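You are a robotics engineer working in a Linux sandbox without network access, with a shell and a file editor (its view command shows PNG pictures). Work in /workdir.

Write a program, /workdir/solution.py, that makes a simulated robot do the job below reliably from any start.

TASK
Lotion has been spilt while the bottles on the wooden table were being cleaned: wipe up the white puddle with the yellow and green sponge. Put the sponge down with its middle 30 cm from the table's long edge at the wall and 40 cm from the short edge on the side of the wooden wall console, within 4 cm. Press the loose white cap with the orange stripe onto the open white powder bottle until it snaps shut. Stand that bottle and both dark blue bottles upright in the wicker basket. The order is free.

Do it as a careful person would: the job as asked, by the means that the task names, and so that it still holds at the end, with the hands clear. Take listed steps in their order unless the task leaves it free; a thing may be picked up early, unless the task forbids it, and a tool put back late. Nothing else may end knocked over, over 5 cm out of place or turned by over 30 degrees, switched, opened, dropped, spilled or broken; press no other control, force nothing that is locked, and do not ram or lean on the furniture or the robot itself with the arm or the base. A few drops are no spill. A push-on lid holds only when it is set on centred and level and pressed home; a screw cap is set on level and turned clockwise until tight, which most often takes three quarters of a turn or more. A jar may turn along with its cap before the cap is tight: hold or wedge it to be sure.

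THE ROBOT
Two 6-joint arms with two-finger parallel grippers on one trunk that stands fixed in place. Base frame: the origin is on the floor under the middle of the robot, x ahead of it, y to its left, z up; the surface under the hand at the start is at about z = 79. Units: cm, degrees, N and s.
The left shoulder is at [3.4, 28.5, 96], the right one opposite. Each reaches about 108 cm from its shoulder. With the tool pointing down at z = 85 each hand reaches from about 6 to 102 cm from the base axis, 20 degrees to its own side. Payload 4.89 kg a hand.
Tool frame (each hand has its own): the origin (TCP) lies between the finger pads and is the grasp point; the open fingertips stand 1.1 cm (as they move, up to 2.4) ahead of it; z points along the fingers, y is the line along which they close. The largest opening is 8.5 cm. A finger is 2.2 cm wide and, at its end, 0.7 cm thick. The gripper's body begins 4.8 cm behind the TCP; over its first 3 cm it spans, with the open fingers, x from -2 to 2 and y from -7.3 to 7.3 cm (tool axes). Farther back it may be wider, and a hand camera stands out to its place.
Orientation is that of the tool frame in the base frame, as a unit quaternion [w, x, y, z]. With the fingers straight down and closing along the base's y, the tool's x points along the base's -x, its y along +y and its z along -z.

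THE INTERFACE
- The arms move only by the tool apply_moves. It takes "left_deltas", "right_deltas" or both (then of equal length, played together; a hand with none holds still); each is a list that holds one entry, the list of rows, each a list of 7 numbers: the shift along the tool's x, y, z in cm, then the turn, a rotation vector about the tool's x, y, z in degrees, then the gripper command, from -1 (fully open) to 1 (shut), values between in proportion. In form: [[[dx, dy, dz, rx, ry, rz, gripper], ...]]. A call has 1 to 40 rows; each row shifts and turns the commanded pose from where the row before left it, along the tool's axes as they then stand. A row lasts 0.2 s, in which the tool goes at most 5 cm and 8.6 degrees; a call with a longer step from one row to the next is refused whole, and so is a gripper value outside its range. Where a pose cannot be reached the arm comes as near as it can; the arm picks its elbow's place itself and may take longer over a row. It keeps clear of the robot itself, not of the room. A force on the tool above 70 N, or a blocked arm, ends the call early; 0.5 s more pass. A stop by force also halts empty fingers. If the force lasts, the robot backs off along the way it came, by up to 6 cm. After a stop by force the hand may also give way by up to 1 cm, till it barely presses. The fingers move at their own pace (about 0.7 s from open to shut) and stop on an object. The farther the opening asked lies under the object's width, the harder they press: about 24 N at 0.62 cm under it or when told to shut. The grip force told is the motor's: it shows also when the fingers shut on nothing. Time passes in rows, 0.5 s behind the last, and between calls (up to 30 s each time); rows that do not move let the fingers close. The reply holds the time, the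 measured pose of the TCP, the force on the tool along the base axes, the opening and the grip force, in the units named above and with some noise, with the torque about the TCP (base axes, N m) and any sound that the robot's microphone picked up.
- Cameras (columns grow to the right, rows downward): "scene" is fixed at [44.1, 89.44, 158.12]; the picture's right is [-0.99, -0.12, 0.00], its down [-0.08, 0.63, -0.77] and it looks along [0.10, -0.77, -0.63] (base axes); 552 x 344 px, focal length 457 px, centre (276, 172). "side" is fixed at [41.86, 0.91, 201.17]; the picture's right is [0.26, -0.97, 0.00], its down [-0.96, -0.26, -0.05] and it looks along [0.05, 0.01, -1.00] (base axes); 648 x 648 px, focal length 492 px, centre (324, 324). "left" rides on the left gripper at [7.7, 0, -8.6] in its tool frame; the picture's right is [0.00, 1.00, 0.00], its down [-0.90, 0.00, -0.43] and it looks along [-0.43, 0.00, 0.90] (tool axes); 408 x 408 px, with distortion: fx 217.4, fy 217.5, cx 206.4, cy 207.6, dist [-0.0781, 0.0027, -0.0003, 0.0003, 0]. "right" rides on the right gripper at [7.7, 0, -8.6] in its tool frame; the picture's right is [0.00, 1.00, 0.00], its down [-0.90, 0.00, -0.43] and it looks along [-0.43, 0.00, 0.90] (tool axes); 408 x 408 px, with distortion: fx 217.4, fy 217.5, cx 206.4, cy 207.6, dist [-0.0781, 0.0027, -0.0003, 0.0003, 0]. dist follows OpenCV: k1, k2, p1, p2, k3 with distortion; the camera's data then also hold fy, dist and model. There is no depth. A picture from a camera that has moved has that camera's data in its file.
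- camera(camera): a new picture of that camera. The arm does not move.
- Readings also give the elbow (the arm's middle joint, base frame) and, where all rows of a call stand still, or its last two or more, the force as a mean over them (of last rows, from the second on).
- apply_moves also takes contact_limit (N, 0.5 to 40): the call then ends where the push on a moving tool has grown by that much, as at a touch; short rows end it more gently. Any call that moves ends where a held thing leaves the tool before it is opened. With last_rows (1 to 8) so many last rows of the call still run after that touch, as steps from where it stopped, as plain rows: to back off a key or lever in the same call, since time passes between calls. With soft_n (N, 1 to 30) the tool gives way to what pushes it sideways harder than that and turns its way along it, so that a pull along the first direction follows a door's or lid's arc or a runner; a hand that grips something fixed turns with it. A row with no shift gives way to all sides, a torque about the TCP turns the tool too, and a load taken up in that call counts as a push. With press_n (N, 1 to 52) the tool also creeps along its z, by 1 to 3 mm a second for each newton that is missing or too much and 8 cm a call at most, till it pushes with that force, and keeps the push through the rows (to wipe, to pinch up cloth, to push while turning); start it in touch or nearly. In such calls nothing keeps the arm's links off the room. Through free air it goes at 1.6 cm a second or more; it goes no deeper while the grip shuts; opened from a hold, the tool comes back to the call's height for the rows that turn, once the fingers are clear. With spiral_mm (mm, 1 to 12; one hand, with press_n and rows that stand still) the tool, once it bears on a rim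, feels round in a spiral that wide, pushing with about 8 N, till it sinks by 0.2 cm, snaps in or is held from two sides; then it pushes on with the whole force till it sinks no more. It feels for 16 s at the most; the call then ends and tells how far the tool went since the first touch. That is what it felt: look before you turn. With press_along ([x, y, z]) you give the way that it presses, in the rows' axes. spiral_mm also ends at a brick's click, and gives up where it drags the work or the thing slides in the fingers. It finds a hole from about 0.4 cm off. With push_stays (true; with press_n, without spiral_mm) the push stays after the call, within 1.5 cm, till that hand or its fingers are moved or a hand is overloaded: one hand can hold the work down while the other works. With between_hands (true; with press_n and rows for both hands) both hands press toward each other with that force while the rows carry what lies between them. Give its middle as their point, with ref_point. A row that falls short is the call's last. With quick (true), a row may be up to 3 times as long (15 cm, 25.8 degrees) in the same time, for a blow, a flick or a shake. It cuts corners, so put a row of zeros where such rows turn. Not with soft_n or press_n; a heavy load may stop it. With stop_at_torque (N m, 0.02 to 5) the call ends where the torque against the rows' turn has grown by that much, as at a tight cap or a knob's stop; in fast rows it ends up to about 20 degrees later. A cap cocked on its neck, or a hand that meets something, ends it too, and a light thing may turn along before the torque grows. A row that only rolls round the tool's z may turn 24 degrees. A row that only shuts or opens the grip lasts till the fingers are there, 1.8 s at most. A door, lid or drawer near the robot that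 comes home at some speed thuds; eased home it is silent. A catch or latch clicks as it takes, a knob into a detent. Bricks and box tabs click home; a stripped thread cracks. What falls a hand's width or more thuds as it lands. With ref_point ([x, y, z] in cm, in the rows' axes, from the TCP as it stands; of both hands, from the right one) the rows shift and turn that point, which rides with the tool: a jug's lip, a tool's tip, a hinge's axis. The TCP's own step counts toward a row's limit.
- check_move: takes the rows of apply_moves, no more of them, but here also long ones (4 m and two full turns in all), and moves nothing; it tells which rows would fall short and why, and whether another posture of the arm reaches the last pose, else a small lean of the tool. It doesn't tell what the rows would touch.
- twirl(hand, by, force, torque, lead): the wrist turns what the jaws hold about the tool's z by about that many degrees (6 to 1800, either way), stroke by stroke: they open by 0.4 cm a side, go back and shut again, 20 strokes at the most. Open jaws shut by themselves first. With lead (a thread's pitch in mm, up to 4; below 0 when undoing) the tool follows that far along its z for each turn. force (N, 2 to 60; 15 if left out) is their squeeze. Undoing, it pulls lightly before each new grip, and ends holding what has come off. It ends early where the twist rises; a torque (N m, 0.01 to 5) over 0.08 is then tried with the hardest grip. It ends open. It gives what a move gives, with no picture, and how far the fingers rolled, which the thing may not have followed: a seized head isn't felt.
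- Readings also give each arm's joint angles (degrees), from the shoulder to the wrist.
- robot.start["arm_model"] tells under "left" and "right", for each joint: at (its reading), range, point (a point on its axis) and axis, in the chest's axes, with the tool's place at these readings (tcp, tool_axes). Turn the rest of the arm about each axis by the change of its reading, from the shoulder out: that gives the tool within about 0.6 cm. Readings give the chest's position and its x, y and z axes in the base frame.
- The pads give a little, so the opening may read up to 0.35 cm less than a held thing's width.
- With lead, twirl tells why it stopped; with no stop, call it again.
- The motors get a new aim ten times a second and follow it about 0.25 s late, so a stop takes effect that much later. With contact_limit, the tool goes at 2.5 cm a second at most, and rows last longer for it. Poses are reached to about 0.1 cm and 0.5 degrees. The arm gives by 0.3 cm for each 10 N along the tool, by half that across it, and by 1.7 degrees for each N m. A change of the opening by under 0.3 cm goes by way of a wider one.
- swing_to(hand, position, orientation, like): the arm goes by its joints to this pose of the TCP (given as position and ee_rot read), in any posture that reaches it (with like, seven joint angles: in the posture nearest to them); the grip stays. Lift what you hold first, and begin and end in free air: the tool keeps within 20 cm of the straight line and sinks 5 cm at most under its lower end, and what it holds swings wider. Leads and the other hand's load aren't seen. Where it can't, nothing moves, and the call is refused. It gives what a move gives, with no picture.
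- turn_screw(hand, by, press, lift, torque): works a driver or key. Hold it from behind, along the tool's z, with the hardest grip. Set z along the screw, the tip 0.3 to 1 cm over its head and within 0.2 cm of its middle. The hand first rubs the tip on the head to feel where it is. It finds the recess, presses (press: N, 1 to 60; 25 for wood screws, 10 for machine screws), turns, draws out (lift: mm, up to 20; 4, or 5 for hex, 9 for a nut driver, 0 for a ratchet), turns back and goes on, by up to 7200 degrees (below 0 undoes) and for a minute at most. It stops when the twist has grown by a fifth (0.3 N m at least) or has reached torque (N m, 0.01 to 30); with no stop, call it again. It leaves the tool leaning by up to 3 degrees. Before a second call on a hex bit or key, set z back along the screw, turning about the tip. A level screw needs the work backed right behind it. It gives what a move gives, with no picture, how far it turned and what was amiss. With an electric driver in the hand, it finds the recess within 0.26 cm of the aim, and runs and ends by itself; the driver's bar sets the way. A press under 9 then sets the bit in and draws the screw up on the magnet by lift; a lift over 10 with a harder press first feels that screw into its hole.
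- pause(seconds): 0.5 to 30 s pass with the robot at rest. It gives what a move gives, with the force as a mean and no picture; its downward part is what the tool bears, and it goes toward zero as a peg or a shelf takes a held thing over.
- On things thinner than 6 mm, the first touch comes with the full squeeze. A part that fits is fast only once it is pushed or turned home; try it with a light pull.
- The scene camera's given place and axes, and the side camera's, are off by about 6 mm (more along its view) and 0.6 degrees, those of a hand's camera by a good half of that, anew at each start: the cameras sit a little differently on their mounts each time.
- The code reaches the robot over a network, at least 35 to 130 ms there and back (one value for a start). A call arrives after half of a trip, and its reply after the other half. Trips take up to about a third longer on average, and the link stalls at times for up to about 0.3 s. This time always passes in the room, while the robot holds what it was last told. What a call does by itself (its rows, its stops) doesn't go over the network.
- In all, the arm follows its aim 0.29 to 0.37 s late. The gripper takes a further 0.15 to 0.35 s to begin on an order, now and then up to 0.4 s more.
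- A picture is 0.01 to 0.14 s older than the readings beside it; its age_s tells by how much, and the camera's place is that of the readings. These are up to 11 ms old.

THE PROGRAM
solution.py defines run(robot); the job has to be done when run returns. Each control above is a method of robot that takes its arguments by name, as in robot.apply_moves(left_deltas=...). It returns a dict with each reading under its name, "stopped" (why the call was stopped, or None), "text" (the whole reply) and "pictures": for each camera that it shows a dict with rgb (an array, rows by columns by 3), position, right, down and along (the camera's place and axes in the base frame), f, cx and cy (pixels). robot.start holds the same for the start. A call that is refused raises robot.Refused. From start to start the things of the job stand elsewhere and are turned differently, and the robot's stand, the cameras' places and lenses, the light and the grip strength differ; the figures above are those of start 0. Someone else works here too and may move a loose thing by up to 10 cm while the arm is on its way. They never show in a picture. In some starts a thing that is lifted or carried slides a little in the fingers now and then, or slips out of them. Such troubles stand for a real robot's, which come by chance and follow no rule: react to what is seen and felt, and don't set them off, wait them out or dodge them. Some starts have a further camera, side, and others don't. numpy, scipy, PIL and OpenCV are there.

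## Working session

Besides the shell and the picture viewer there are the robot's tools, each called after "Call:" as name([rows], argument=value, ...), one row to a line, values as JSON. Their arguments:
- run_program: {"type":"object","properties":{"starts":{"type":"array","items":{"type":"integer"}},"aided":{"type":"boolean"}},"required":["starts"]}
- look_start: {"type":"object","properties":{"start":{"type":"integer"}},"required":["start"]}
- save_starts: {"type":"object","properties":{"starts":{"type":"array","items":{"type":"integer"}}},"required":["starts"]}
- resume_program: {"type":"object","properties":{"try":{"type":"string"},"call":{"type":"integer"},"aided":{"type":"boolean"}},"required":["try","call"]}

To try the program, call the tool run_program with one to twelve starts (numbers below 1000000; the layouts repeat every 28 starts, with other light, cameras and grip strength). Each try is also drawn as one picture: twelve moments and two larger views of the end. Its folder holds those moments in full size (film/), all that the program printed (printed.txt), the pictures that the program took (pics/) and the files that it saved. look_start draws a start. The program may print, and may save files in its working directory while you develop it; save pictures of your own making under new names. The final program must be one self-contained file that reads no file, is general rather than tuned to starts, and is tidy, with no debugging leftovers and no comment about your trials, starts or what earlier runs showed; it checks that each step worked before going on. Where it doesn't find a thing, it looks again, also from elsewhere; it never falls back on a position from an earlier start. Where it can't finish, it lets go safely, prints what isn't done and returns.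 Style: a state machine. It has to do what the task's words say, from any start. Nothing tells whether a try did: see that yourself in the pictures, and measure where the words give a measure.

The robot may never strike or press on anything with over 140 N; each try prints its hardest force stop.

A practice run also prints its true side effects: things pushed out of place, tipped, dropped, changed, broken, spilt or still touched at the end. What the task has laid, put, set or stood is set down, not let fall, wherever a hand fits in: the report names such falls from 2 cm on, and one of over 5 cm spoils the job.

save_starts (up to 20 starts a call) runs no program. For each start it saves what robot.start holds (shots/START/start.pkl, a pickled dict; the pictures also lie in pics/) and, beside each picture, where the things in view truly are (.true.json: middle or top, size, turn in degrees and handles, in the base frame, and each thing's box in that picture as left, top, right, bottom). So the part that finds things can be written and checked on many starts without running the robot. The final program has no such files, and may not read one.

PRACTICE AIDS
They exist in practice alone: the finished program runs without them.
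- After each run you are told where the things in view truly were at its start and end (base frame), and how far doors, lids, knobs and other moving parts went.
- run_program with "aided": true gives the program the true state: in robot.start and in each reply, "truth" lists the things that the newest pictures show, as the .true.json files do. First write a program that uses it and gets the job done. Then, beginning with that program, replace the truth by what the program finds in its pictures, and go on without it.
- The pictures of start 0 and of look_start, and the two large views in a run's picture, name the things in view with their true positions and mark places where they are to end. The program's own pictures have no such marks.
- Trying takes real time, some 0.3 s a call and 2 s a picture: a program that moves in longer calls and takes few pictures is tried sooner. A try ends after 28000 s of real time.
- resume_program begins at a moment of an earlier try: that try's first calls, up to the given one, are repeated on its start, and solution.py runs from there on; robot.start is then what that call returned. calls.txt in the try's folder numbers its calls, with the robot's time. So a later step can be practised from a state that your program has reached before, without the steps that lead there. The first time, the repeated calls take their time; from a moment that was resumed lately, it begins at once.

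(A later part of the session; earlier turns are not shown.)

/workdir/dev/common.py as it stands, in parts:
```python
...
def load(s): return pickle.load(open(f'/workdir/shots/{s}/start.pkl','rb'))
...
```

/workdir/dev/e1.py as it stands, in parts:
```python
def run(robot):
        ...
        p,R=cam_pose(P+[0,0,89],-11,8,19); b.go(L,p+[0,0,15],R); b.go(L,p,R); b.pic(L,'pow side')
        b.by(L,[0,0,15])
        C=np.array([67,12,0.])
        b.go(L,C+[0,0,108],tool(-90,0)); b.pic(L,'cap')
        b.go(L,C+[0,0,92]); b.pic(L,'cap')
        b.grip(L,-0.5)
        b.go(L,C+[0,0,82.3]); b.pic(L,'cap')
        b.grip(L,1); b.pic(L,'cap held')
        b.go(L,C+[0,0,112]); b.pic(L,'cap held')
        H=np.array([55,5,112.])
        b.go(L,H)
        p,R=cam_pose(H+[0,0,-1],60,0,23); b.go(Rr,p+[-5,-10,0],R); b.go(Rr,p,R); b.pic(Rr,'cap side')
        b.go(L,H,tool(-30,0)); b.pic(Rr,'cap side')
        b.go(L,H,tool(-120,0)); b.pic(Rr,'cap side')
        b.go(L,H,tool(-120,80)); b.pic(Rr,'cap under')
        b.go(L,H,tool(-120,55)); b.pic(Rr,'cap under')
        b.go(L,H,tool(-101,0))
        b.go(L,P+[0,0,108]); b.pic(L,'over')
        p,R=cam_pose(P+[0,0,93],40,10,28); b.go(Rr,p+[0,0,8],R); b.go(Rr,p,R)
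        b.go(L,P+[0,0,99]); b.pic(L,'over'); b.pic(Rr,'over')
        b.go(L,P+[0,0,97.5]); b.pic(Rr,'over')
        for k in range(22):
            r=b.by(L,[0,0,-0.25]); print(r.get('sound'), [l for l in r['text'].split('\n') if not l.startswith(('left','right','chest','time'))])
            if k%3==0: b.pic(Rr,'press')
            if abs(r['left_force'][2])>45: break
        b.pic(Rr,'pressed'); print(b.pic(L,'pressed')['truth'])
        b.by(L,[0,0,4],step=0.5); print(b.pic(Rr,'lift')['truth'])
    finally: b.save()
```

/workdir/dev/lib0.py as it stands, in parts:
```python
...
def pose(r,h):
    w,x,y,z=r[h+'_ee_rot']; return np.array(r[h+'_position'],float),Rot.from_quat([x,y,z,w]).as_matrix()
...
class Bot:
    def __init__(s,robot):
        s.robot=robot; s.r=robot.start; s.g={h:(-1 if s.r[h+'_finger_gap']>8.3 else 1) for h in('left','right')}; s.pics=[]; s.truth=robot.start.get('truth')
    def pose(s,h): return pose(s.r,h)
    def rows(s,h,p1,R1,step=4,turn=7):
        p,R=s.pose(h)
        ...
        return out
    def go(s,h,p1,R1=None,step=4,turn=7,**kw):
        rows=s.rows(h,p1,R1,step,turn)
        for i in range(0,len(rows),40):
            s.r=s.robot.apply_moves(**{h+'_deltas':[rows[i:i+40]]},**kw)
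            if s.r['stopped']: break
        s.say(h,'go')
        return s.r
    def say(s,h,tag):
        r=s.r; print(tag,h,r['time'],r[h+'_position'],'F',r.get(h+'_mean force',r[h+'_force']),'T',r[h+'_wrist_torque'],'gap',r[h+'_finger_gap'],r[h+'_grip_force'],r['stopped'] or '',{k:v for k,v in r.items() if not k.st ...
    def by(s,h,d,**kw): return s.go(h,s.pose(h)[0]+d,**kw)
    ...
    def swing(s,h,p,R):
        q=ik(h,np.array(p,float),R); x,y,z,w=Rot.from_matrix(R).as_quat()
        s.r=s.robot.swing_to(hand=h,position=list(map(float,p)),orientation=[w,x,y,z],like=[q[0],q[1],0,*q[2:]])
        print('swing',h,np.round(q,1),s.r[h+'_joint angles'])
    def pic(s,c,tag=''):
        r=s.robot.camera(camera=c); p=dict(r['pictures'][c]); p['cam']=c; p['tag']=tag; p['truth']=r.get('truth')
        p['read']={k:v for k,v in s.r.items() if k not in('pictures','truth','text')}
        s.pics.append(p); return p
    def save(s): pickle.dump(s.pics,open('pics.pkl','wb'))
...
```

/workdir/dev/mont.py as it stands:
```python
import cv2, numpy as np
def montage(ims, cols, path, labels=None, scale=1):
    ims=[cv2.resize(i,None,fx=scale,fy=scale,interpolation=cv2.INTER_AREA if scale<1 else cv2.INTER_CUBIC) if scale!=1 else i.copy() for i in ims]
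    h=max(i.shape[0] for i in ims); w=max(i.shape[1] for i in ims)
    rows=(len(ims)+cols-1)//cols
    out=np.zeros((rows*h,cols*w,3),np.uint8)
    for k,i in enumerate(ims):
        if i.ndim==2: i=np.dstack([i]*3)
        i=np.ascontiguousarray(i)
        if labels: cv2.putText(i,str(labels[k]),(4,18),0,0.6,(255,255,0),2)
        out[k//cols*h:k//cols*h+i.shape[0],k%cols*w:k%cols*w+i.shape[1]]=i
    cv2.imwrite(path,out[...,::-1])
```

Call:
run_program(starts=[8], aided=true)

```text
start 8: the program ran to its end; ended at 76 s after 71 calls; force stops 0; side effects: sponge was laid on the spill, not wiped over it; picture: runs/004_start8/film.png
truly, at the start (base frame, cm): sponge middle [39.9, -15.8, 80.6]; wooden table top [60.0, 15.0, 79.0], turned -90.0 degrees; powder bottle middle [78.5, 26.8, 86.3], turned -101.0 degrees; wicker basket middle [41.1, 32.0, 84.5], turned -156.0 degrees; lotion bottle middle [78.1, -3.1, 88.4], turned -7.0 degrees; lotion bottle middle [89.1, -23.5, 88.4], turned -32.0 degrees; bottle cap middle [78.1, -3.1, 97.5], turned -7.0 degrees; bottle cap middle [67.0, 12.0, 81.0], turned -90.0 degrees; wet wipe middle [45.1, -39.5, 82.6], its own corners [[39.1, -36.8, 81.6], [51.2, -38.3, 81.6], [51.6, -34.7, 82.7], [40.4, -35.7, 83.1]], 47% lying open; flip lid middle [91.0, 30.2, 96.9], turned to -0.0 degrees (shut 0.0, open 150.0); wet wipe middle [44.6, -41.8, 81.5], its own corners [[38.5, -40.0, 81.6], [50.8, -41.5, 81.6], [51.4, -36.6, 81.4], [39.1, -35.0, 81.4]], 67% lying open; wet wipes pack middle [44.7, -40.8, 81.2], turned -7.0 degrees; wipes lid middle [43.9, -47.1, 84.5], turned to 163.2 degrees (shut 0.0, open 172.0); bottle cap middle [89.1, -23.5, 97.5], turned -32.0 degrees
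truly, at the end (base frame, cm): sponge middle [39.9, -15.8, 80.6]; wooden table top [60.0, 15.0, 79.0], turned -90.0 degrees; powder bottle middle [78.6, 26.8, 86.3], turned -101.0 degrees; wicker basket middle [41.1, 32.0, 84.5], turned -156.0 degrees; lotion bottle middle [78.1, -3.1, 88.4], turned -7.0 degrees; lotion bottle middle [89.1, -23.5, 88.4], turned -32.0 degrees; flip lid middle [91.0, 30.2, 96.9], turned to -0.0 degrees (shut 0.0, open 150.0); lotion bottle middle [91.0, 30.2, 87.7], turned -90.0 degrees; bottle cap middle [58.1, 6.9, 81.0], turned -41.0 degrees; bottle cap middle [78.1, -3.1, 97.5], turned -7.0 degrees; nail brush middle [70.0, 47.0, 80.7], turned -20.0 degrees; lid middle [91.0, 50.0, 83.8], turned -60.0 degrees; face cream jar middle [91.0, 50.0, 81.5], turned -60.0 degrees
truly, parts that move: flip lid turns from 0 (shut) to 150 (open) degrees: -0 at the start, -0 to -0 on the way, -0 at the end; wipes lid turns from 0 (shut) to 172 (open) degrees: 163.2 at the start, 163.2 to 163.2 on the way, 163.2 at the end
9, 81.0], 'size': [7.0, 4.1, 4.1], 'yaw': -41.0, 'tilt': 180, 'foot_top_z': [79.0, 83.1]}, {'name': 'bottle cap', 'centre': [78.1, -3.1, 97.5], 'size': [4.1, 4.0, 2.2], 'yaw': -7.0, 'tilt': 0, 'foot_top_z': [96.4, 98.6]}, {'name': 'nail brush', 'centre': [70.0, 47.0, 80.7], 'size': [9.5, 3.6, 3.4], 'yaw': -20.0, 'tilt': 0, 'foot_top_z': [79.0, 82.4]}, {'name': 'lid', 'centre': [91.0, 50.0, 83.8], 'size': [7.2, 7.2, 1.0], 'yaw': -60.0, 'tilt': 0, 'foot_top_z': [83.3, 84.3]}, {'name': 'face cream jar', 'centre': [91.0, 50.0, 81.5], 'size': [6.4, 6.4, 4.9], 'yaw': -60.0, 'tilt': 0, 'foot_top_z': [79.0, 83.9]}]
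go left 75.8 [78.46, 26.96, 97.52] F [-1.1, 0.1, -0.7] T [0.01, -0.01, 0.02] gap 0.03 19.8  
[{'name': 'sponge', 'centre': [39.9, -15.8, 80.6], 'corners': [[43.1, -11.5, 79.3], [37.2, -11.2, 79.3], [36.7, -20.1, 81.9], [42.6, -20.4, 79.3]], 'top_z': 82.2}, {'name': 'wooden table', 'top': [60.0, 15.0, 79.0], 'size': [146.0, 76.0], 'yaw': -90.0}, {'name': 'powder bottle', 'centre': [78.6, 26.8, 86.3], 'size': [7.3, 4.2, 14.7], 'yaw': -101.0, 'tilt': 0, 'foot_top_z': [79.0, 93.7]}, {'name': 'wicker basket', 'centre': [41.1, 32.0, 84.5], 'size': [34.0, 22.0, 11.0], 'yaw': -156.0, 'tilt': 0, 'foot_top_z': [79.0, 90.0]}, {'name': 'lotion bottle', 'centre': [78.1, -3.1, 88.4], 'size': [7.7, 4.4, 18.8], 'yaw': -7.0, 'tilt': 0, 'foot_top_z': [79.0, 97.8]}, {'name': 'lotion bottle', 'centre': [89.1, -23.5, 88.4], 'size': [7.7, 4.4, 18.8], 'yaw': -32.0, 'tilt': 0, 'foot_top_z': [79.0, 97.8]}, {'name': 'flip lid', 'centre': [91.0, 30.2, 96.9], 'handles': [[88.9, 30.2, 97.3]], 'moves': 'turns', 'axis': [0.0, 1.0, 0.0], 'pivot': [93.0, 30.2, 96.2], 'now': -0.0, 'shut_open': [0.0, 150.0]}, {'name': 'lotion bottle', 'centre': [91.0, 30.2, 87.7], 'size': [7.4, 3.9, 17.4], 'yaw': -90.0, 'tilt': 0, 'foot_top_z': [79.0, 96.4]}, {'name': 'bottle cap', 'centre': [58.1, 6.9, 81.0], 'size': [7.0, 4.1, 4.1], 'yaw': -41.0, 'tilt': 180, 'foot_top_z': [79.0, 83.1]}, {'name': 'bottle cap', 'centre': [78.1, -3.1, 97.5], 'size': [4.1, 4.0, 2.2], 'yaw': -7.0, 'tilt': 0, 'foot_top_z': [96.4, 98.6]}, {'name': 'nail brush', 'centre': [70.0, 47.0, 80.7], 'size': [9.5, 3.6, 3.4], 'yaw': -20.0, 'tilt': 0, 'foot_top_z': [79.0, 82.4]}, {'name': 'lid', 'centre': [91.0, 50.0, 83.8], 'size': [7.2, 7.2, 1.0], 'yaw': -60.0, 'tilt': 0, 'foot_top_z': [83.3, 84.3]}, {'name': 'face cream jar', 'centre': [91.0, 50.0, 81.5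], 'size': [6.4, 6.4, 4.9], 'yaw': -60.0, 'tilt': 0, 'foot_top_z': [79.0, 83.9]}]
```

```bash
cd /workdir; grep -v '^\[{' runs/004_start8/printed.txt | grep -v '^None' | cut -c1-220 | head -32; python3 -c "
import sys,pickle; sys.path.insert(0,'dev')
from mont import *
P=pickle.load(open('runs/004_start8/pics.pkl','rb'))
montage([p['rgb'] for p in P[:16]],4,'dev/m1.png',[str(i)+p['tag'] for i,p in enumerate(P)],1.15)
"
```

```text
go right 1.5 [44.98, -35.09, 120.01] F [0.3, -0.2, 0.2] T [0.01, -0.01, 0.0] gap 8.51 0.1  
go left 3.7 [78.56, 27.06, 107.84] F [0.7, 0.4, 0.6] T [0.01, 0.01, -0.03] gap 8.49 0.0  
go left 7.0 [78.44, 26.58, 108.09] F [-0.3, 0.7, 0.0] T [0.0, -0.01, -0.02] gap 8.49 0.0  
go left 10.2 [78.52, 26.76, 100.11] F [-0.7, 0.0, 0.8] T [0.0, -0.03, 0.01] gap 8.49 0.1  
go left 12.2 [59.82, 26.01, 111.99] F [-0.1, 0.6, 1.4] T [0.02, -0.02, 0.01] gap 8.49 0.0  
go left 14.7 [71.41, 28.32, 108.19] F [0.0, -0.4, -0.1] T [0.03, 0.03, 0.0] gap 8.49 0.1  
go left 16.2 [71.12, 27.94, 93.43] F [1.1, 0.0, -0.3] T [0.0, -0.02, -0.05] gap 8.49 0.1  
go left 17.9 [71.26, 28.05, 108.41] F [-0.3, -0.2, -0.2] T [-0.02, 0.01, 0.0] gap 8.49 0.1  
go left 21.4 [66.97, 12.07, 107.98] F [0.7, -0.4, 0.5] T [0.01, 0.01, 0.01] gap 8.49 0.0  
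go left 23.0 [67.07, 11.95, 91.98] F [-0.4, 1.1, 0.8] T [-0.01, 0.01, 0.0] gap 8.49 0.0  
grip left 24.4 [67.07, 11.95, 91.93] F [0.07, -0.04, 0.26] T [0.03, 0.01, -0.01] gap 6.43 0.1  
go left 25.7 [66.95, 12.12, 82.37] F [-0.7, -0.4, -0.3] T [0.02, 0.01, 0.03] gap 6.43 0.0  
grip left 27.7 [66.92, 12.11, 82.44] F [-0.17, 0.11, 1.89] T [-0.01, -0.04, -0.02] gap 4.08 23.7  
go left 29.8 [67.12, 12.07, 102.86] F [-0.5, 0.4, 0.5] T [-0.03, 0.0, -0.06] gap 0.03 19.3 stopped in row 8 (left hand): the held thing left the tool; the commanded pose is now the measured one 
go left 31.6 [54.87, 4.93, 111.87] F [-0.4, 0.4, 0.4] T [0.0, -0.03, -0.02] gap 0.03 19.7  
go right 34.9 [44.04, -15.33, 114.25] F [-0.1, 1.2, 0.1] T [0.0, -0.01, -0.03] gap 8.51 0.0  
go right 36.2 [48.98, -5.31, 114.3] F [-0.6, -0.7, 1.1] T [-0.03, -0.02, 0.0] gap 8.51 0.0  
go left 38.8 [55.01, 4.97, 111.98] F [-0.4, -0.2, 0.0] T [0.01, -0.01, 0.0] gap 0.03 19.7  
go left 42.2 [55.05, 5.06, 112.02] F [-0.1, -0.4, -0.8] T [-0.02, 0.03, -0.02] gap 0.03 19.4  
go left 45.4 [55.04, 4.98, 111.95] F [0.5, -0.2, -0.2] T [0.02, 0.0, -0.01] gap 0.03 19.0  
go left 47.0 [55.0, 4.97, 111.99] F [-0.1, -0.7, 0.2] T [0.02, 0.03, -0.01] gap 0.03 19.3  
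go left 49.7 [54.89, 4.97, 112.04] F [-0.2, 0.5, -0.3] T [-0.02, 0.0, -0.02] gap 0.03 19.2  
go left 52.2 [78.69, 26.86, 107.89] F [-0.1, 0.5, 0.1] T [0.02, 0.03, 0.01] gap 0.03 19.5  
go right 54.6 [66.19, 16.48, 106.98] F [-0.5, -0.6, 0.6] T [0.0, 0.03, 0.01] gap 8.51 0.0  
go right 55.8 [66.01, 16.54, 99.31] F [0.6, -0.3, 0.3] T [0.02, -0.01, 0.02] gap 8.51 0.0  
go left 57.1 [78.51, 26.65, 99.1] F [0.7, 0.5, -0.3] T [-0.03, 0.02, 0.02] gap 0.03 20.1  
go left 58.2 [78.38, 26.88, 97.5] F [0.7, 0.6, 0.3] T [0.0, -0.04, -0.03] gap 0.03 19.4  
go left 59.2 [78.41, 26.98, 97.3] F [0.5, 0.0, -0.9] T [-0.02, 0.01, 0.0] gap 0.03 19.2  
go left 60.1 [78.41, 26.98, 96.98] F [-0.2, 0.9, -0.2] T [0.0, -0.03, -0.01] gap 0.03 19.2  
go left 61.1 [78.41, 26.98, 96.78] F [-1.0, 0.1, 0.3] T [0.02, 0.03, -0.02] gap 0.03 19.5  
go left 62.0 [78.41, 26.98, 96.47] F [0.0, 0.6, -0.8] T [0.01, 0.0, -0.01] gap 0.03 19.3  
go left 63.0 [78.41, 26.99, 96.27] F [0.3, 0.0, -0.2] T [-0.04, 0.01, 0.06] gap 0.03 19.6  
```

View /workdir/dev/m1.png

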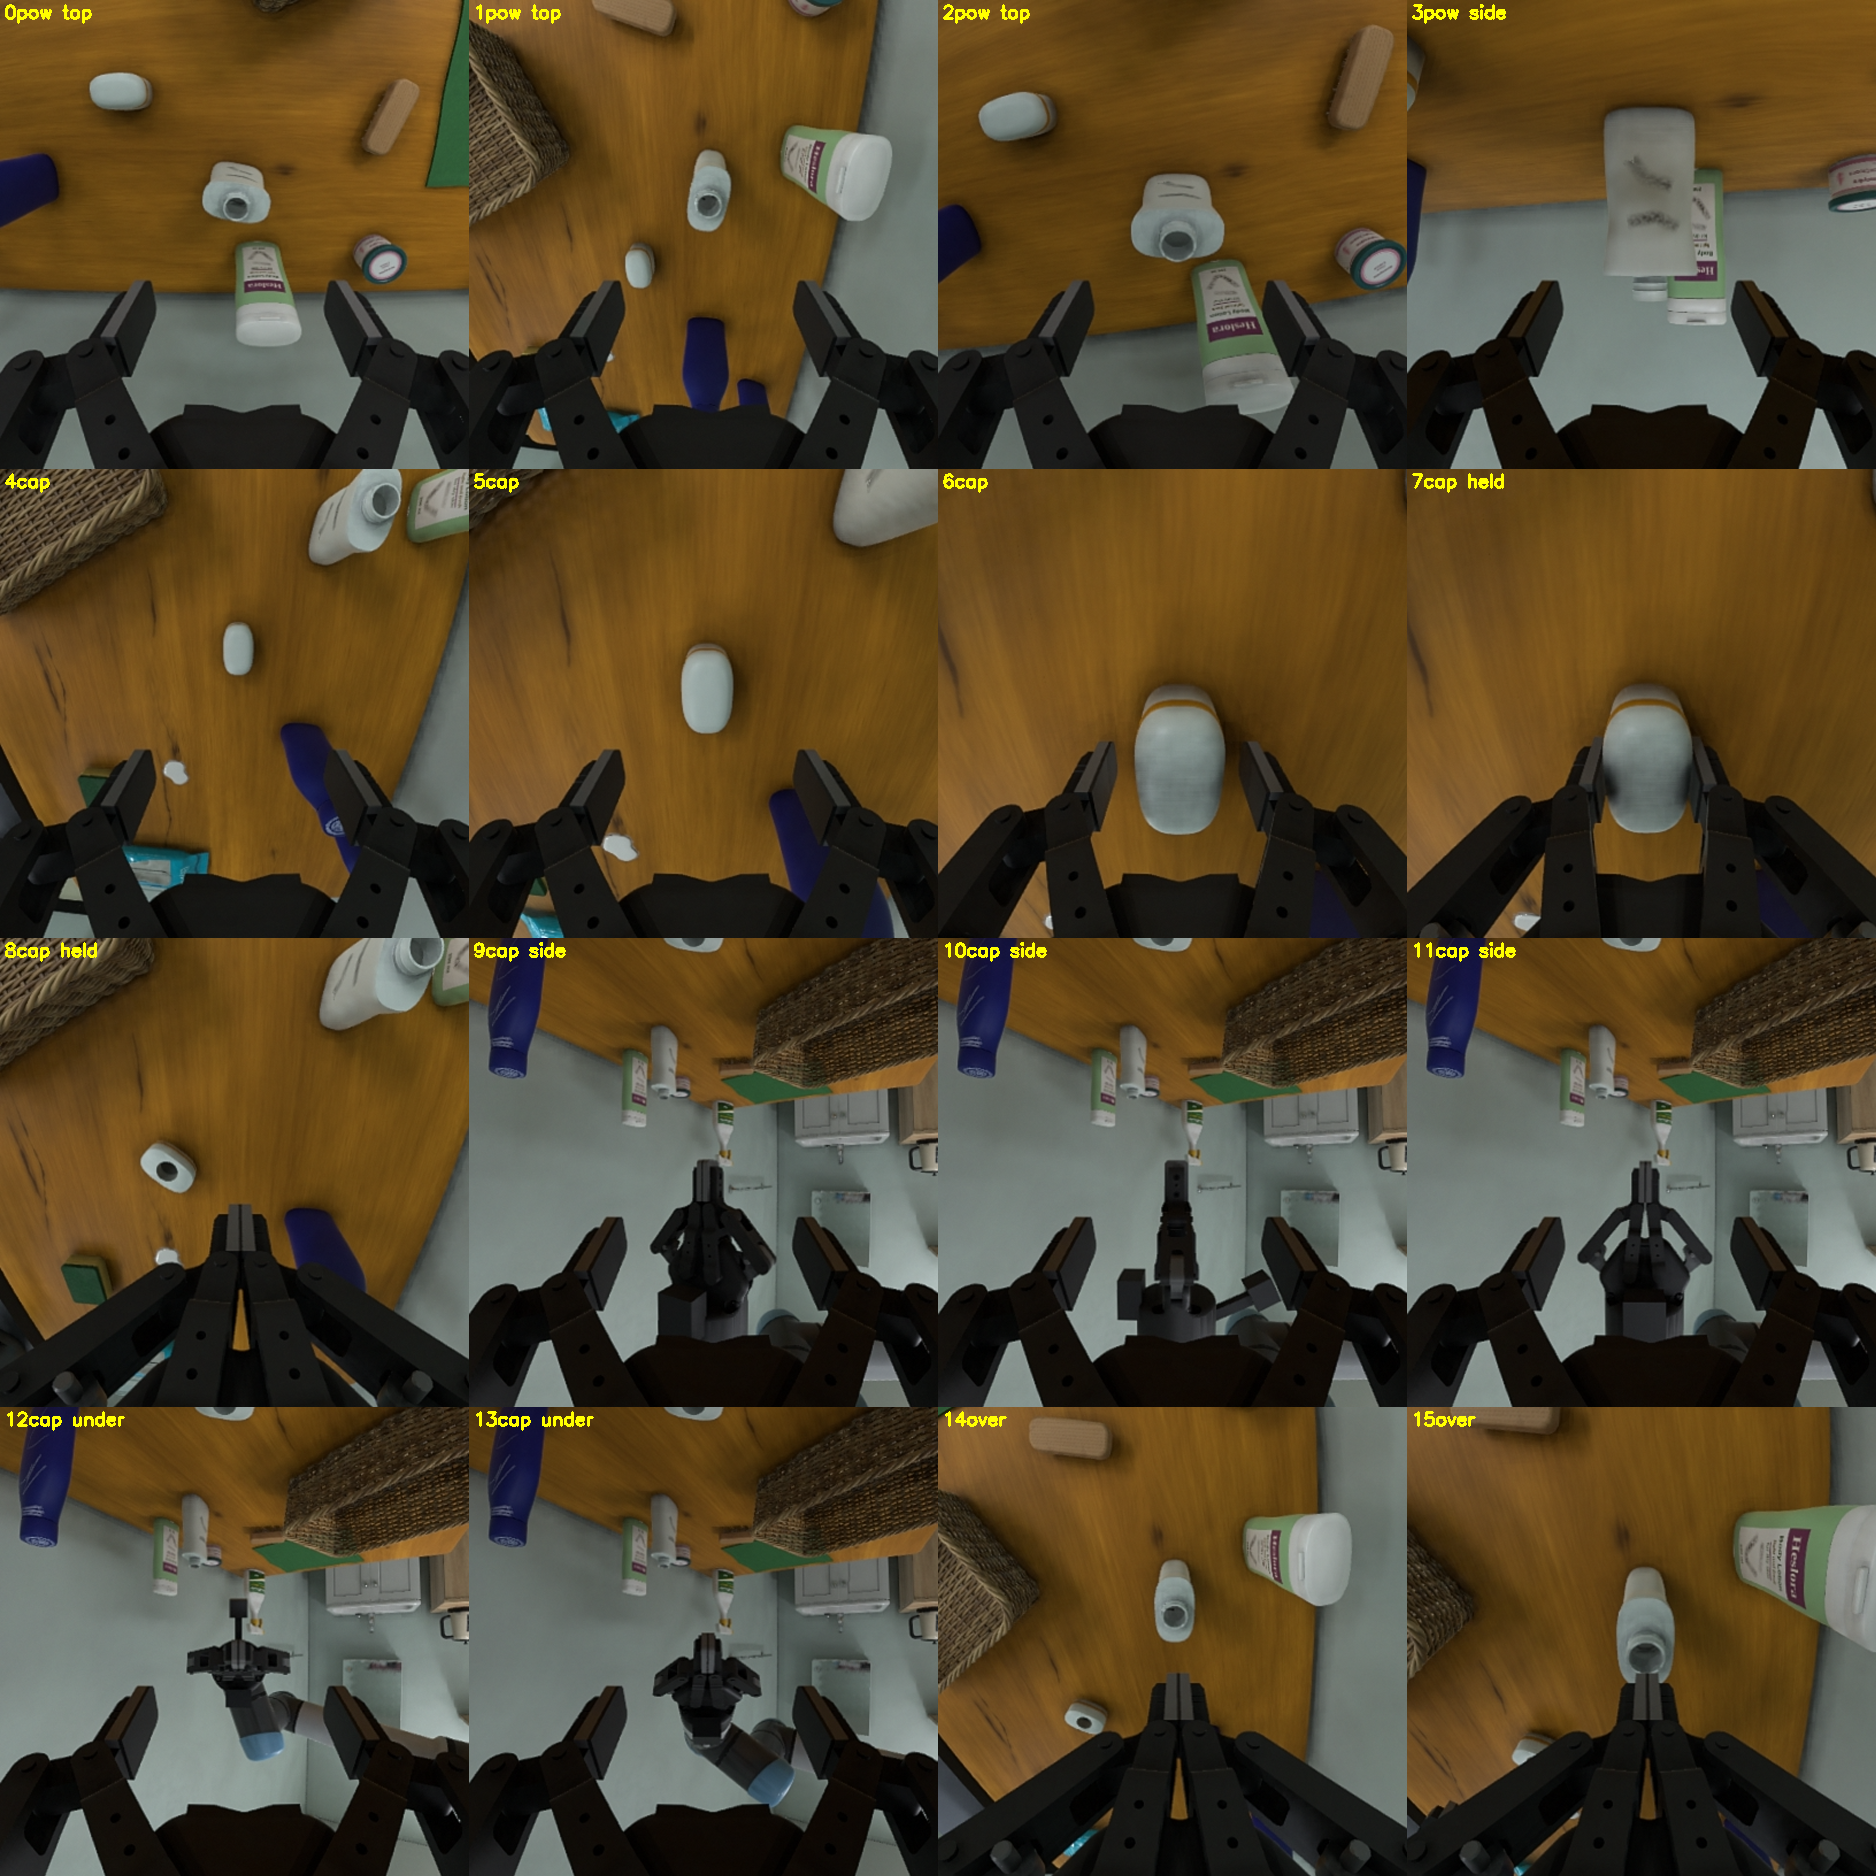

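```bash
cd /workdir; python3 - <<'E'
s=open('dev/lib0.py').read()
s=s.replace("s.pics=[]; s.truth","s.pics=[]; s.cmd={h:pose(s.r,h) for h in('left','right')}; s.truth")
s=s.replace("    def pose(s,h): return pose(s.r,h)\n","    def pose(s,h): return s.cmd[h]\n")
s=s.replace("""        rows=s.rows(h,p1,R1,step,turn)
""","""        rows=s.rows(h,p1,R1,step,turn)+[[0,0,0,0,0,0,s.g[h]]]*still
        s.cmd[h]=(np.array(p1,float),s.cmd[h][1] if R1 is None else R1)
""").replace("def go(s,h,p1,R1=None,step=4,turn=7,**kw)","def go(s,h,p1,R1=None,step=4,turn=7,still=2,**kw)")
s=s.replace("            if s.r['stopped']: break\n","            if s.r['stopped']: s.cmd[h]=pose(s.r,h); break\n")
s=s.replace("        print('swing'","        s.cmd[h]=(np.array(p,float),R); print('swing'")
open('dev/lib0.py','w').write(s)
s=open('dev/e1.py').read()
s=s.replace("print(b.pic(L,'pressed')['truth'])","b.pic(L,'pressed')").replace("print(b.pic(Rr,'lift')['truth'])","b.pic(Rr,'lift')")
s=s.replace("r=b.by(L,[0,0,-0.25]); print(r.get('sound'), [l for l in r['text'].split('\\n') if not l.startswith(('left','right','chest','time'))])","r=b.by(L,[0,0,-0.25])")
s=s.replace("b.go(L,C+[0,0,112]);","b.go(L,C+[0,0,112],step=2);")
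open('dev/e1.py','w').write(s)
E
cat dev/lib0.py dev/e1.py > solution.py
```

```text
(no output)
```

Call:
run_program(starts=[36], aided=true)

```text
start 36: the program ran to its end; ended at 108 s after 79 calls; force stops 0; side effects: white bottle/cap is still touched; sponge was laid on the spill, not wiped over it; picture: runs/005_start36/film.png
truly, at the start (base frame, cm): sponge middle [39.9, -15.8, 80.6]; wooden table top [60.0, 15.0, 79.0], turned -90.0 degrees; powder bottle middle [78.5, 26.8, 86.3], turned -101.0 degrees; wicker basket middle [41.1, 32.0, 84.5], turned -156.0 degrees; lotion bottle middle [78.1, -3.1, 88.4], turned -7.0 degrees; lotion bottle middle [89.1, -23.5, 88.4], turned -32.0 degrees; nail brush middle [70.0, 47.0, 80.7], turned -20.0 degrees; bottle cap middle [67.0, 12.0, 81.0], turned -90.0 degrees; flip lid middle [91.0, 30.2, 96.9], turned to -0.0 degrees (shut 0.0, open 150.0)
truly, at the end (base frame, cm): sponge middle [39.9, -15.8, 80.6]; wooden table top [60.0, 15.0, 79.0], turned -90.0 degrees; powder bottle middle [78.4, 26.8, 86.3], turned -101.0 degrees; wicker basket middle [41.1, 32.0, 84.5], turned -156.0 degrees; lotion bottle middle [78.1, -3.1, 88.4], turned -7.0 degrees; lotion bottle middle [89.1, -23.5, 88.4], turned -32.0 degrees; bottle cap middle [78.4, 26.8, 96.0], turned -101.0 degrees; flip lid middle [91.0, 30.2, 96.9], turned to -0.0 degrees (shut 0.0, open 150.0); lotion bottle middle [91.0, 30.2, 87.7], turned -90.0 degrees; bottle cap middle [78.1, -3.1, 97.5], turned -7.0 degrees; nail brush middle [70.0, 47.0, 80.7], turned -20.0 degrees; lid middle [91.0, 50.0, 83.8], turned -60.0 degrees; face cream jar middle [91.0, 50.0, 81.5], turned -60.0 degrees
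truly, parts that move: flip lid turns from 0 (shut) to 150 (open) degrees: -0 at the start, -0 to -0 on the way, -0 at the end; wipes lid turns from 0 (shut) to 172 (open) degrees: 163.2 at the start, 163.2 to 163.2 on the way, 163.2 at the end
go right 69.8 [66.17, 16.3, 99.11] F [-0.41, -0.48, -0.3] T [0.0, 0.03, -0.03] gap 8.5 0.2  
go left 71.6 [78.24, 26.93, 98.91] F [0.28, 0.05, -0.35] T [0.03, 0.02, 0.03] gap 4.07 22.3  
go left 73.2 [78.23, 26.9, 97.45] F [0.22, -0.12, -0.39] T [0.02, -0.02, -0.02] gap 4.07 22.6  
go left 74.7 [78.31, 26.88, 97.19] F [0.08, -0.13, 0.15] T [0.03, 0.0, 0.01] gap 4.07 22.4  
go left 76.2 [78.32, 26.86, 96.95] F [0.07, -0.26, 2.36] T [0.02, -0.03, -0.02] gap 4.07 22.8  
go left 77.6 [78.31, 26.88, 96.76] F [-0.16, 0.09, -0.1] T [-0.03, 0.0, -0.02] gap 4.07 22.7  
go left 78.9 [78.35, 26.94, 96.48] F [-0.1, 0.16, -0.07] T [0.01, 0.03, -0.02] gap 4.07 22.6  
go left 80.4 [78.44, 26.88, 96.26] F [0.07, -0.21, 0.04] T [-0.02, -0.02, -0.02] gap 4.07 23.0  
go left 81.8 [78.45, 26.88, 95.97] F [0.24, 0.27, 0.14] T [0.01, -0.04, -0.03] gap 4.07 22.6  
go left 83.2 [78.45, 26.91, 95.78] F [0.03, -0.21, 0.22] T [0.01, -0.02, 0.02] gap 4.07 22.5  
go left 84.7 [78.45, 26.88, 95.56] F [0.12, 0.06, 2.18] T [0.0, -0.08, 0.0] gap 4.07 22.5  
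go left 86.0 [78.46, 26.88, 95.54] F [-0.8, 0.13, 7.86] T [0.01, -0.01, 0.03] gap 4.07 22.4  
go left 87.4 [78.43, 26.89, 95.53] F [0.43, -0.48, 11.5] T [0.02, -0.04, -0.02] gap 4.07 22.9  
go left 88.9 [78.44, 26.9, 95.46] F [1.01, -1.0, 14.96] T [0.02, -0.01, 0.01] gap 4.07 22.7  {'heard': 'snap'}
go left 90.3 [78.48, 26.88, 95.45] F [-1.07, -0.11, 19.21] T [0.02, 0.06, 0.01] gap 4.07 22.7  
go left 91.7 [78.45, 26.87, 95.43] F [0.33, 1.23, 22.67] T [0.02, -0.02, 0.01] gap 4.07 22.6  
go left 93.2 [78.43, 26.86, 95.16] F [0.08, 0.53, 22.26] T [0.0, -0.01, 0.02] gap 4.07 23.0  
go left 94.5 [78.46, 26.88, 94.99] F [-0.62, -0.4, 22.39] T [0.04, 0.06, -0.01] gap 4.07 22.5  
go left 95.9 [78.48, 26.88, 94.71] F [-2.44, 0.39, 22.15] T [0.04, 0.1, 0.03] gap 4.02 22.4  
go left 97.4 [78.47, 26.87, 94.51] F [-0.9, 1.21, 22.46] T [0.04, 0.09, 0.02] gap 4.02 21.9  
go left 98.8 [78.53, 26.86, 94.15] F [-3.06, 0.32, 22.34] T [0.05, 0.13, 0.03] gap 4.02 21.7  
go left 100.2 [78.49, 26.87, 94.03] F [-2.27, -0.23, 24.01] T [0.05, 0.21, 0.0] gap 4.02 21.7  
go left 101.7 [78.49, 26.87, 94.01] F [-2.57, -0.33, 29.49] T [0.01, 0.22, 0.0] gap 4.02 21.8  
go left 103.0 [78.53, 26.86, 94.0] F [-4.18, 0.42, 33.48] T [0.03, 0.27, 0.04] gap 4.02 22.2  
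go left 104.4 [78.51, 26.86, 93.98] F [-2.61, 1.75, 36.82] T [0.01, 0.28, 0.02] gap 4.02 22.6  
go left 107.6 [78.34, 26.82, 95.96] F [0.26, 0.02, -0.09] T [-0.02, 0.0, 0.02] gap 4.02 21.9  {'heard': 'pop'}
```

```bash
cd /workdir; cut -c1-150 runs/005_start36/printed.txt | head -26; python3 -c "
import sys,pickle; sys.path.insert(0,'dev')
from mont import *
P=pickle.load(open('runs/005_start36/pics.pkl','rb'))
print(len(P))
I=[8,9,10,11,12,13,14,15,16,17,21,22,25,26,27,28]
montage([P[i]['rgb'][90:330,85:325] for i in I],4,'dev/m1.png',[str(i)+P[i]['tag'] for i in I],1.8)
for i in (7,8,17,19,21,22,23,25,26,28):
  print(i,P[i]['read']['left_position'],[(t['name'],t['centre'],t.get('tilt'),t.get('foot_top_z')) for t in P[i]['truth'] if t.get('size',[0])[0] in(7.0,7.3)])
"
```

```text
go right 2.5 [44.73, -35.01, 120.13] F [-0.13, -0.73, 0.01] T [-0.01, -0.02, 0.02] gap 8.5 0.0  
go left 5.3 [78.44, 26.97, 108.11] F [0.5, -0.12, 0.13] T [-0.01, -0.03, -0.02] gap 8.53 0.2  
go left 9.2 [78.49, 26.78, 108.05] F [-0.1, -0.11, 0.19] T [-0.02, 0.02, -0.06] gap 8.53 0.0  
go left 12.9 [78.55, 26.81, 100.1] F [0.08, -0.14, -0.38] T [-0.04, 0.05, 0.02] gap 8.53 0.0  
go left 15.4 [59.96, 26.04, 112.13] F [-0.76, -0.34, -0.08] T [-0.01, -0.06, 0.01] gap 8.53 0.1  
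go left 18.4 [71.28, 28.09, 108.33] F [0.13, -0.15, 0.92] T [0.02, 0.0, 0.02] gap 8.53 0.0  
go left 20.4 [71.28, 28.21, 93.42] F [0.11, 0.04, -0.32] T [0.0, 0.0, -0.02] gap 8.53 0.0  
go left 22.5 [71.32, 28.15, 108.43] F [-0.05, 0.01, 0.35] T [-0.01, 0.01, -0.02] gap 8.53 0.1  
go left 26.4 [66.84, 12.01, 107.93] F [-0.22, -0.17, -0.07] T [0.02, -0.02, -0.01] gap 8.53 0.1  
go left 28.6 [66.62, 11.94, 91.93] F [0.31, -0.26, -0.5] T [-0.03, -0.01, 0.01] gap 8.53 0.1  
grip left 30.1 [66.62, 11.94, 91.93] F [-0.14, -0.05, 0.37] T [0.01, -0.04, 0.02] gap 6.47 0.1  
go left 31.8 [66.83, 12.01, 82.47] F [0.29, -0.13, -0.1] T [-0.01, -0.02, 0.03] gap 6.47 0.2  
grip left 34.2 [66.82, 12.01, 82.48] F [0.12, 0.04, -0.06] T [-0.03, -0.03, -0.05] gap 4.07 22.4  
go left 38.5 [66.87, 12.0, 112.03] F [-0.47, -0.03, 0.05] T [-0.01, 0.02, 0.01] gap 4.07 22.4  
go left 40.6 [55.13, 4.96, 112.1] F [-0.35, -0.28, -0.1] T [-0.02, 0.0, -0.01] gap 4.07 22.6  
go right 44.6 [43.96, -15.27, 114.14] F [-0.11, 0.36, 0.06] T [0.02, -0.01, 0.0] gap 8.5 0.1  
go right 46.4 [49.03, -5.07, 114.41] F [0.62, 0.79, 0.4] T [-0.02, -0.04, -0.03] gap 8.5 0.0  
go left 49.5 [54.95, 5.03, 112.01] F [0.18, -0.53, -0.06] T [-0.03, 0.05, 0.02] gap 4.07 22.8  
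go left 53.4 [54.96, 5.02, 111.94] F [-0.18, -0.12, -0.18] T [0.04, -0.01, 0.0] gap 4.07 22.6  
go left 57.1 [55.01, 5.03, 111.95] F [-0.76, -0.11, 0.62] T [-0.03, 0.0, 0.01] gap 4.07 22.8  
go left 59.2 [54.94, 4.96, 111.97] F [0.43, 0.13, -0.35] T [-0.04, 0.01, -0.03] gap 4.07 22.4  
go left 62.3 [55.0, 5.0, 112.04] F [0.03, 0.31, 0.02] T [0.0, -0.01, 0.02] gap 4.07 22.7  
go left 65.3 [78.43, 27.04, 107.93] F [0.1, 0.19, 0.07] T [-0.01, -0.01, 0.01] gap 4.07 22.5  
go right 68.2 [65.95, 16.39, 107.13] F [0.79, 0.67, 0.05] T [-0.02, -0.02, 0.02] gap 8.5 0.1  
go right 69.8 [66.17, 16.3, 99.11] F [-0.41, -0.48, -0.3] T [0.0, 0.03, -0.03] gap 8.5 0.2  
go left 71.6 [78.24, 26.93, 98.91] F [0.28, 0.05, -0.35] T [0.03, 0.02, 0.03] gap 4.07 22.3  
29
7 [66.82, 12.01, 82.48] [('powder bottle', [78.5, 26.8, 86.3], 0, [79.0, 93.7]), ('bottle cap', [66.8, 12.0, 81.1], 0, [79.0, 83.1])]
8 [66.87, 12.0, 112.03] [('powder bottle', [78.5, 26.8, 86.3], 0, [79.0, 93.7]), ('bottle cap', [66.9, 12.0, 110.6], 0, [108.6, 112.7])]
17 [78.23, 26.9, 97.45] [('powder bottle', [78.5, 26.8, 86.3], 0, [79.0, 93.7]), ('bottle cap', [78.2, 26.9, 96.0], 0, [93.9, 98.1])]
19 [78.35, 26.94, 96.48] [('powder bottle', [78.5, 26.8, 86.3], 0, [79.0, 93.7]), ('bottle cap', [78.3, 26.9, 95.0], 0, [93.0, 97.1])]
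21 [78.43, 26.89, 95.53] [('powder bottle', [78.5, 26.9, 86.3], 0, [79.0, 93.7]), ('bottle cap', [78.4, 26.9, 94.1], 0, [92.1, 96.2])]
22 [78.45, 26.87, 95.43] [('powder bottle', [78.4, 26.9, 86.3], 0, [79.0, 93.7]), ('bottle cap', [78.4, 26.9, 94.0], 0, [92.0, 96.1])]
23 [78.48, 26.88, 94.71] [('powder bottle', [78.5, 26.9, 86.3], 0, [79.0, 93.7]), ('bottle cap', [78.5, 26.9, 94.0], 0, [92.0, 96.1])]
25 [78.51, 26.86, 93.98] [('powder bottle', [78.5, 26.9, 86.3], 0, [79.0, 93.7]), ('bottle cap', [78.5, 26.8, 94.0], 0, [92.0, 96.1])]
26 [78.51, 26.86, 93.98] [('powder bottle', [78.5, 26.9, 86.3], 0, [79.0, 93.7]), ('bottle cap', [78.5, 26.8, 94.0], 0, [92.0, 96.1])]
28 [78.34, 26.82, 95.96] [('powder bottle', [78.4, 26.8, 86.3], 0, [79.0, 93.7]), ('bottle cap', [78.4, 26.8, 96.0], 0, [93.9, 98.1])]
```

View /workdir/dev/m1.png

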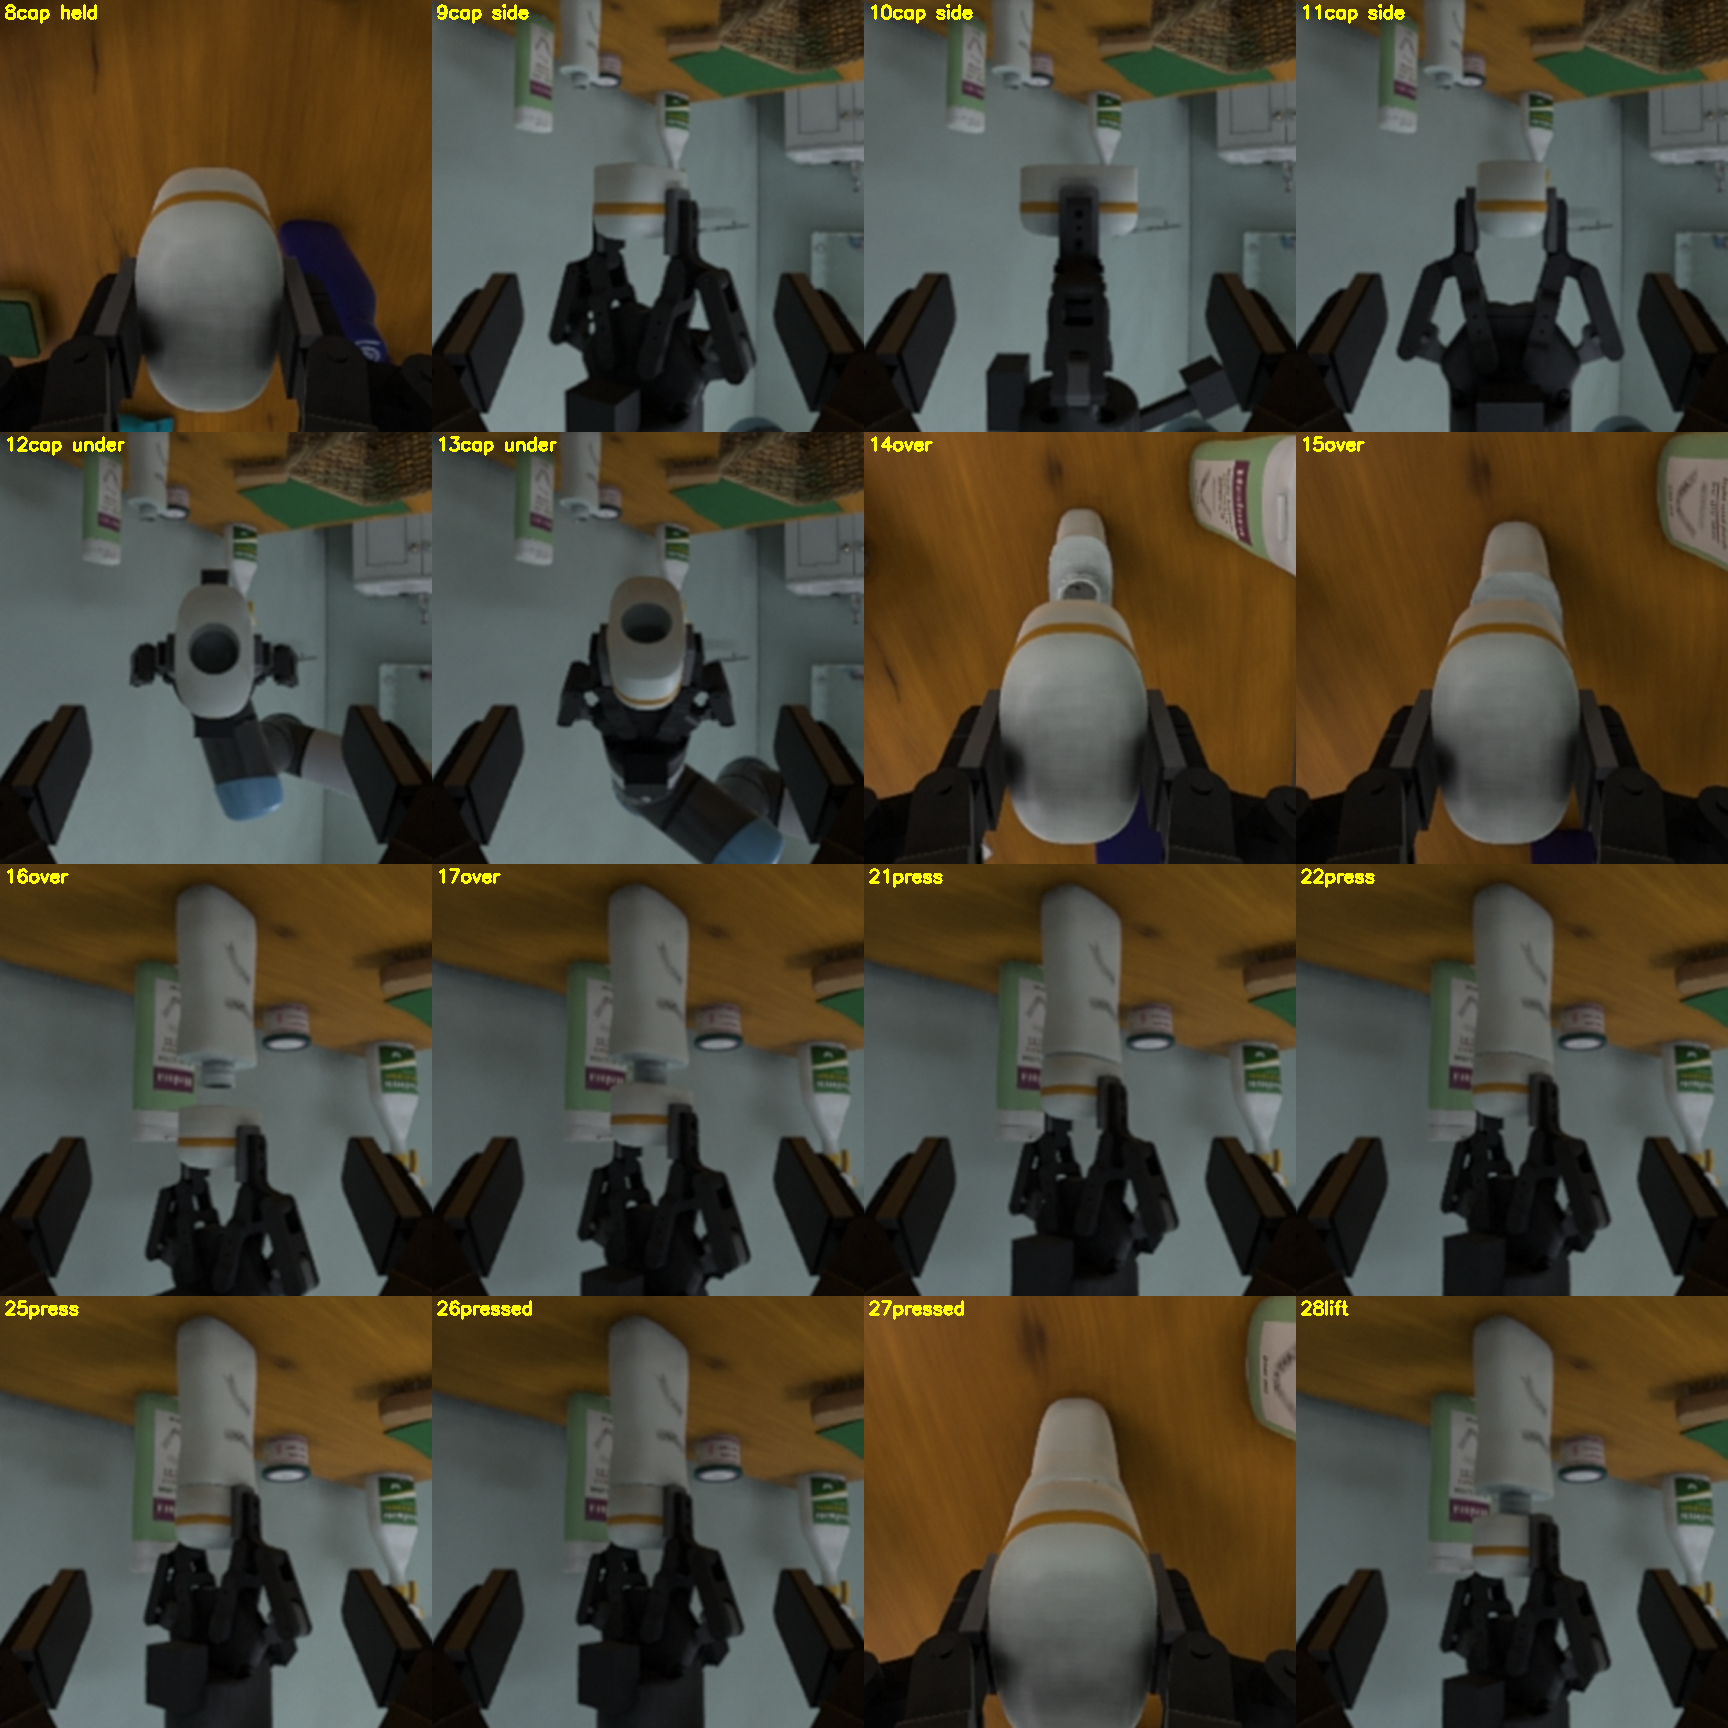

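```bash
cd /workdir; sed -n 38,50p runs/005_start36/calls.txt; cat > dev/e2.py <<'E'
def tr(b,tag):
    t=b.r.get('truth') or []
    print('   ',tag,[(x['name'],x['centre'],x.get('yaw'),x.get('tilt')) for x in t if x.get('size',[0])[0] in(7.0,7.3)])
def exact(b,h,p,R=None):
    b.go(h,p,R,step=1)
    for _ in range(3):
        e=np.array(p)-pose(b.r,h)[0]
        if np.abs(e).max()<0.06: break
        b.by(h,e)
def run(robot):
    b=Bot(robot); L,Rr='left','right'; b.g[L]=1
    try:
        P=np.array([78.5,26.8,0])
        exact(b,L,P+[0,0,97.6])
        b.by(L,[0,0,-3],step=0.2,contact_limit=6); tr(b,'touch')
        b.r=robot.apply_moves(left_deltas=[[[0,0,0,0,0,0,1]]*12],press_n=18); b.say(L,'press'); print(b.r['text'][:300]); tr(b,'press')
        b.cmd[L]=pose(b.r,L); b.pic(Rr,'pressed')
        for k in range(5):
            b.by(L,[0,0,0.3],step=0.15); tr(b,'lift')
        b.pic(Rr,'lift')
        b.by(L,[0,0,4],step=1); tr(b,'lift');b.pic(Rr,'lift')
        b.by(L,[0,0,6],step=3); tr(b,'lift')
        b.by(L,[0,0,-13],step=1,contact_limit=4); tr(b,'down')
    finally: b.save()
E
cat dev/lib0.py dev/e2.py > solution.py
```

```text
38 65.4 s camera
39 68.2 s apply_moves
40 69.8 s apply_moves
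41 71.6 s apply_moves
42 71.7 s camera
43 71.8 s camera
44 73.2 s apply_moves
45 73.3 s camera
46 74.7 s apply_moves
47 74.8 s camera
48 76.2 s apply_moves
49 77.6 s apply_moves
50 78.9 s apply_moves
```

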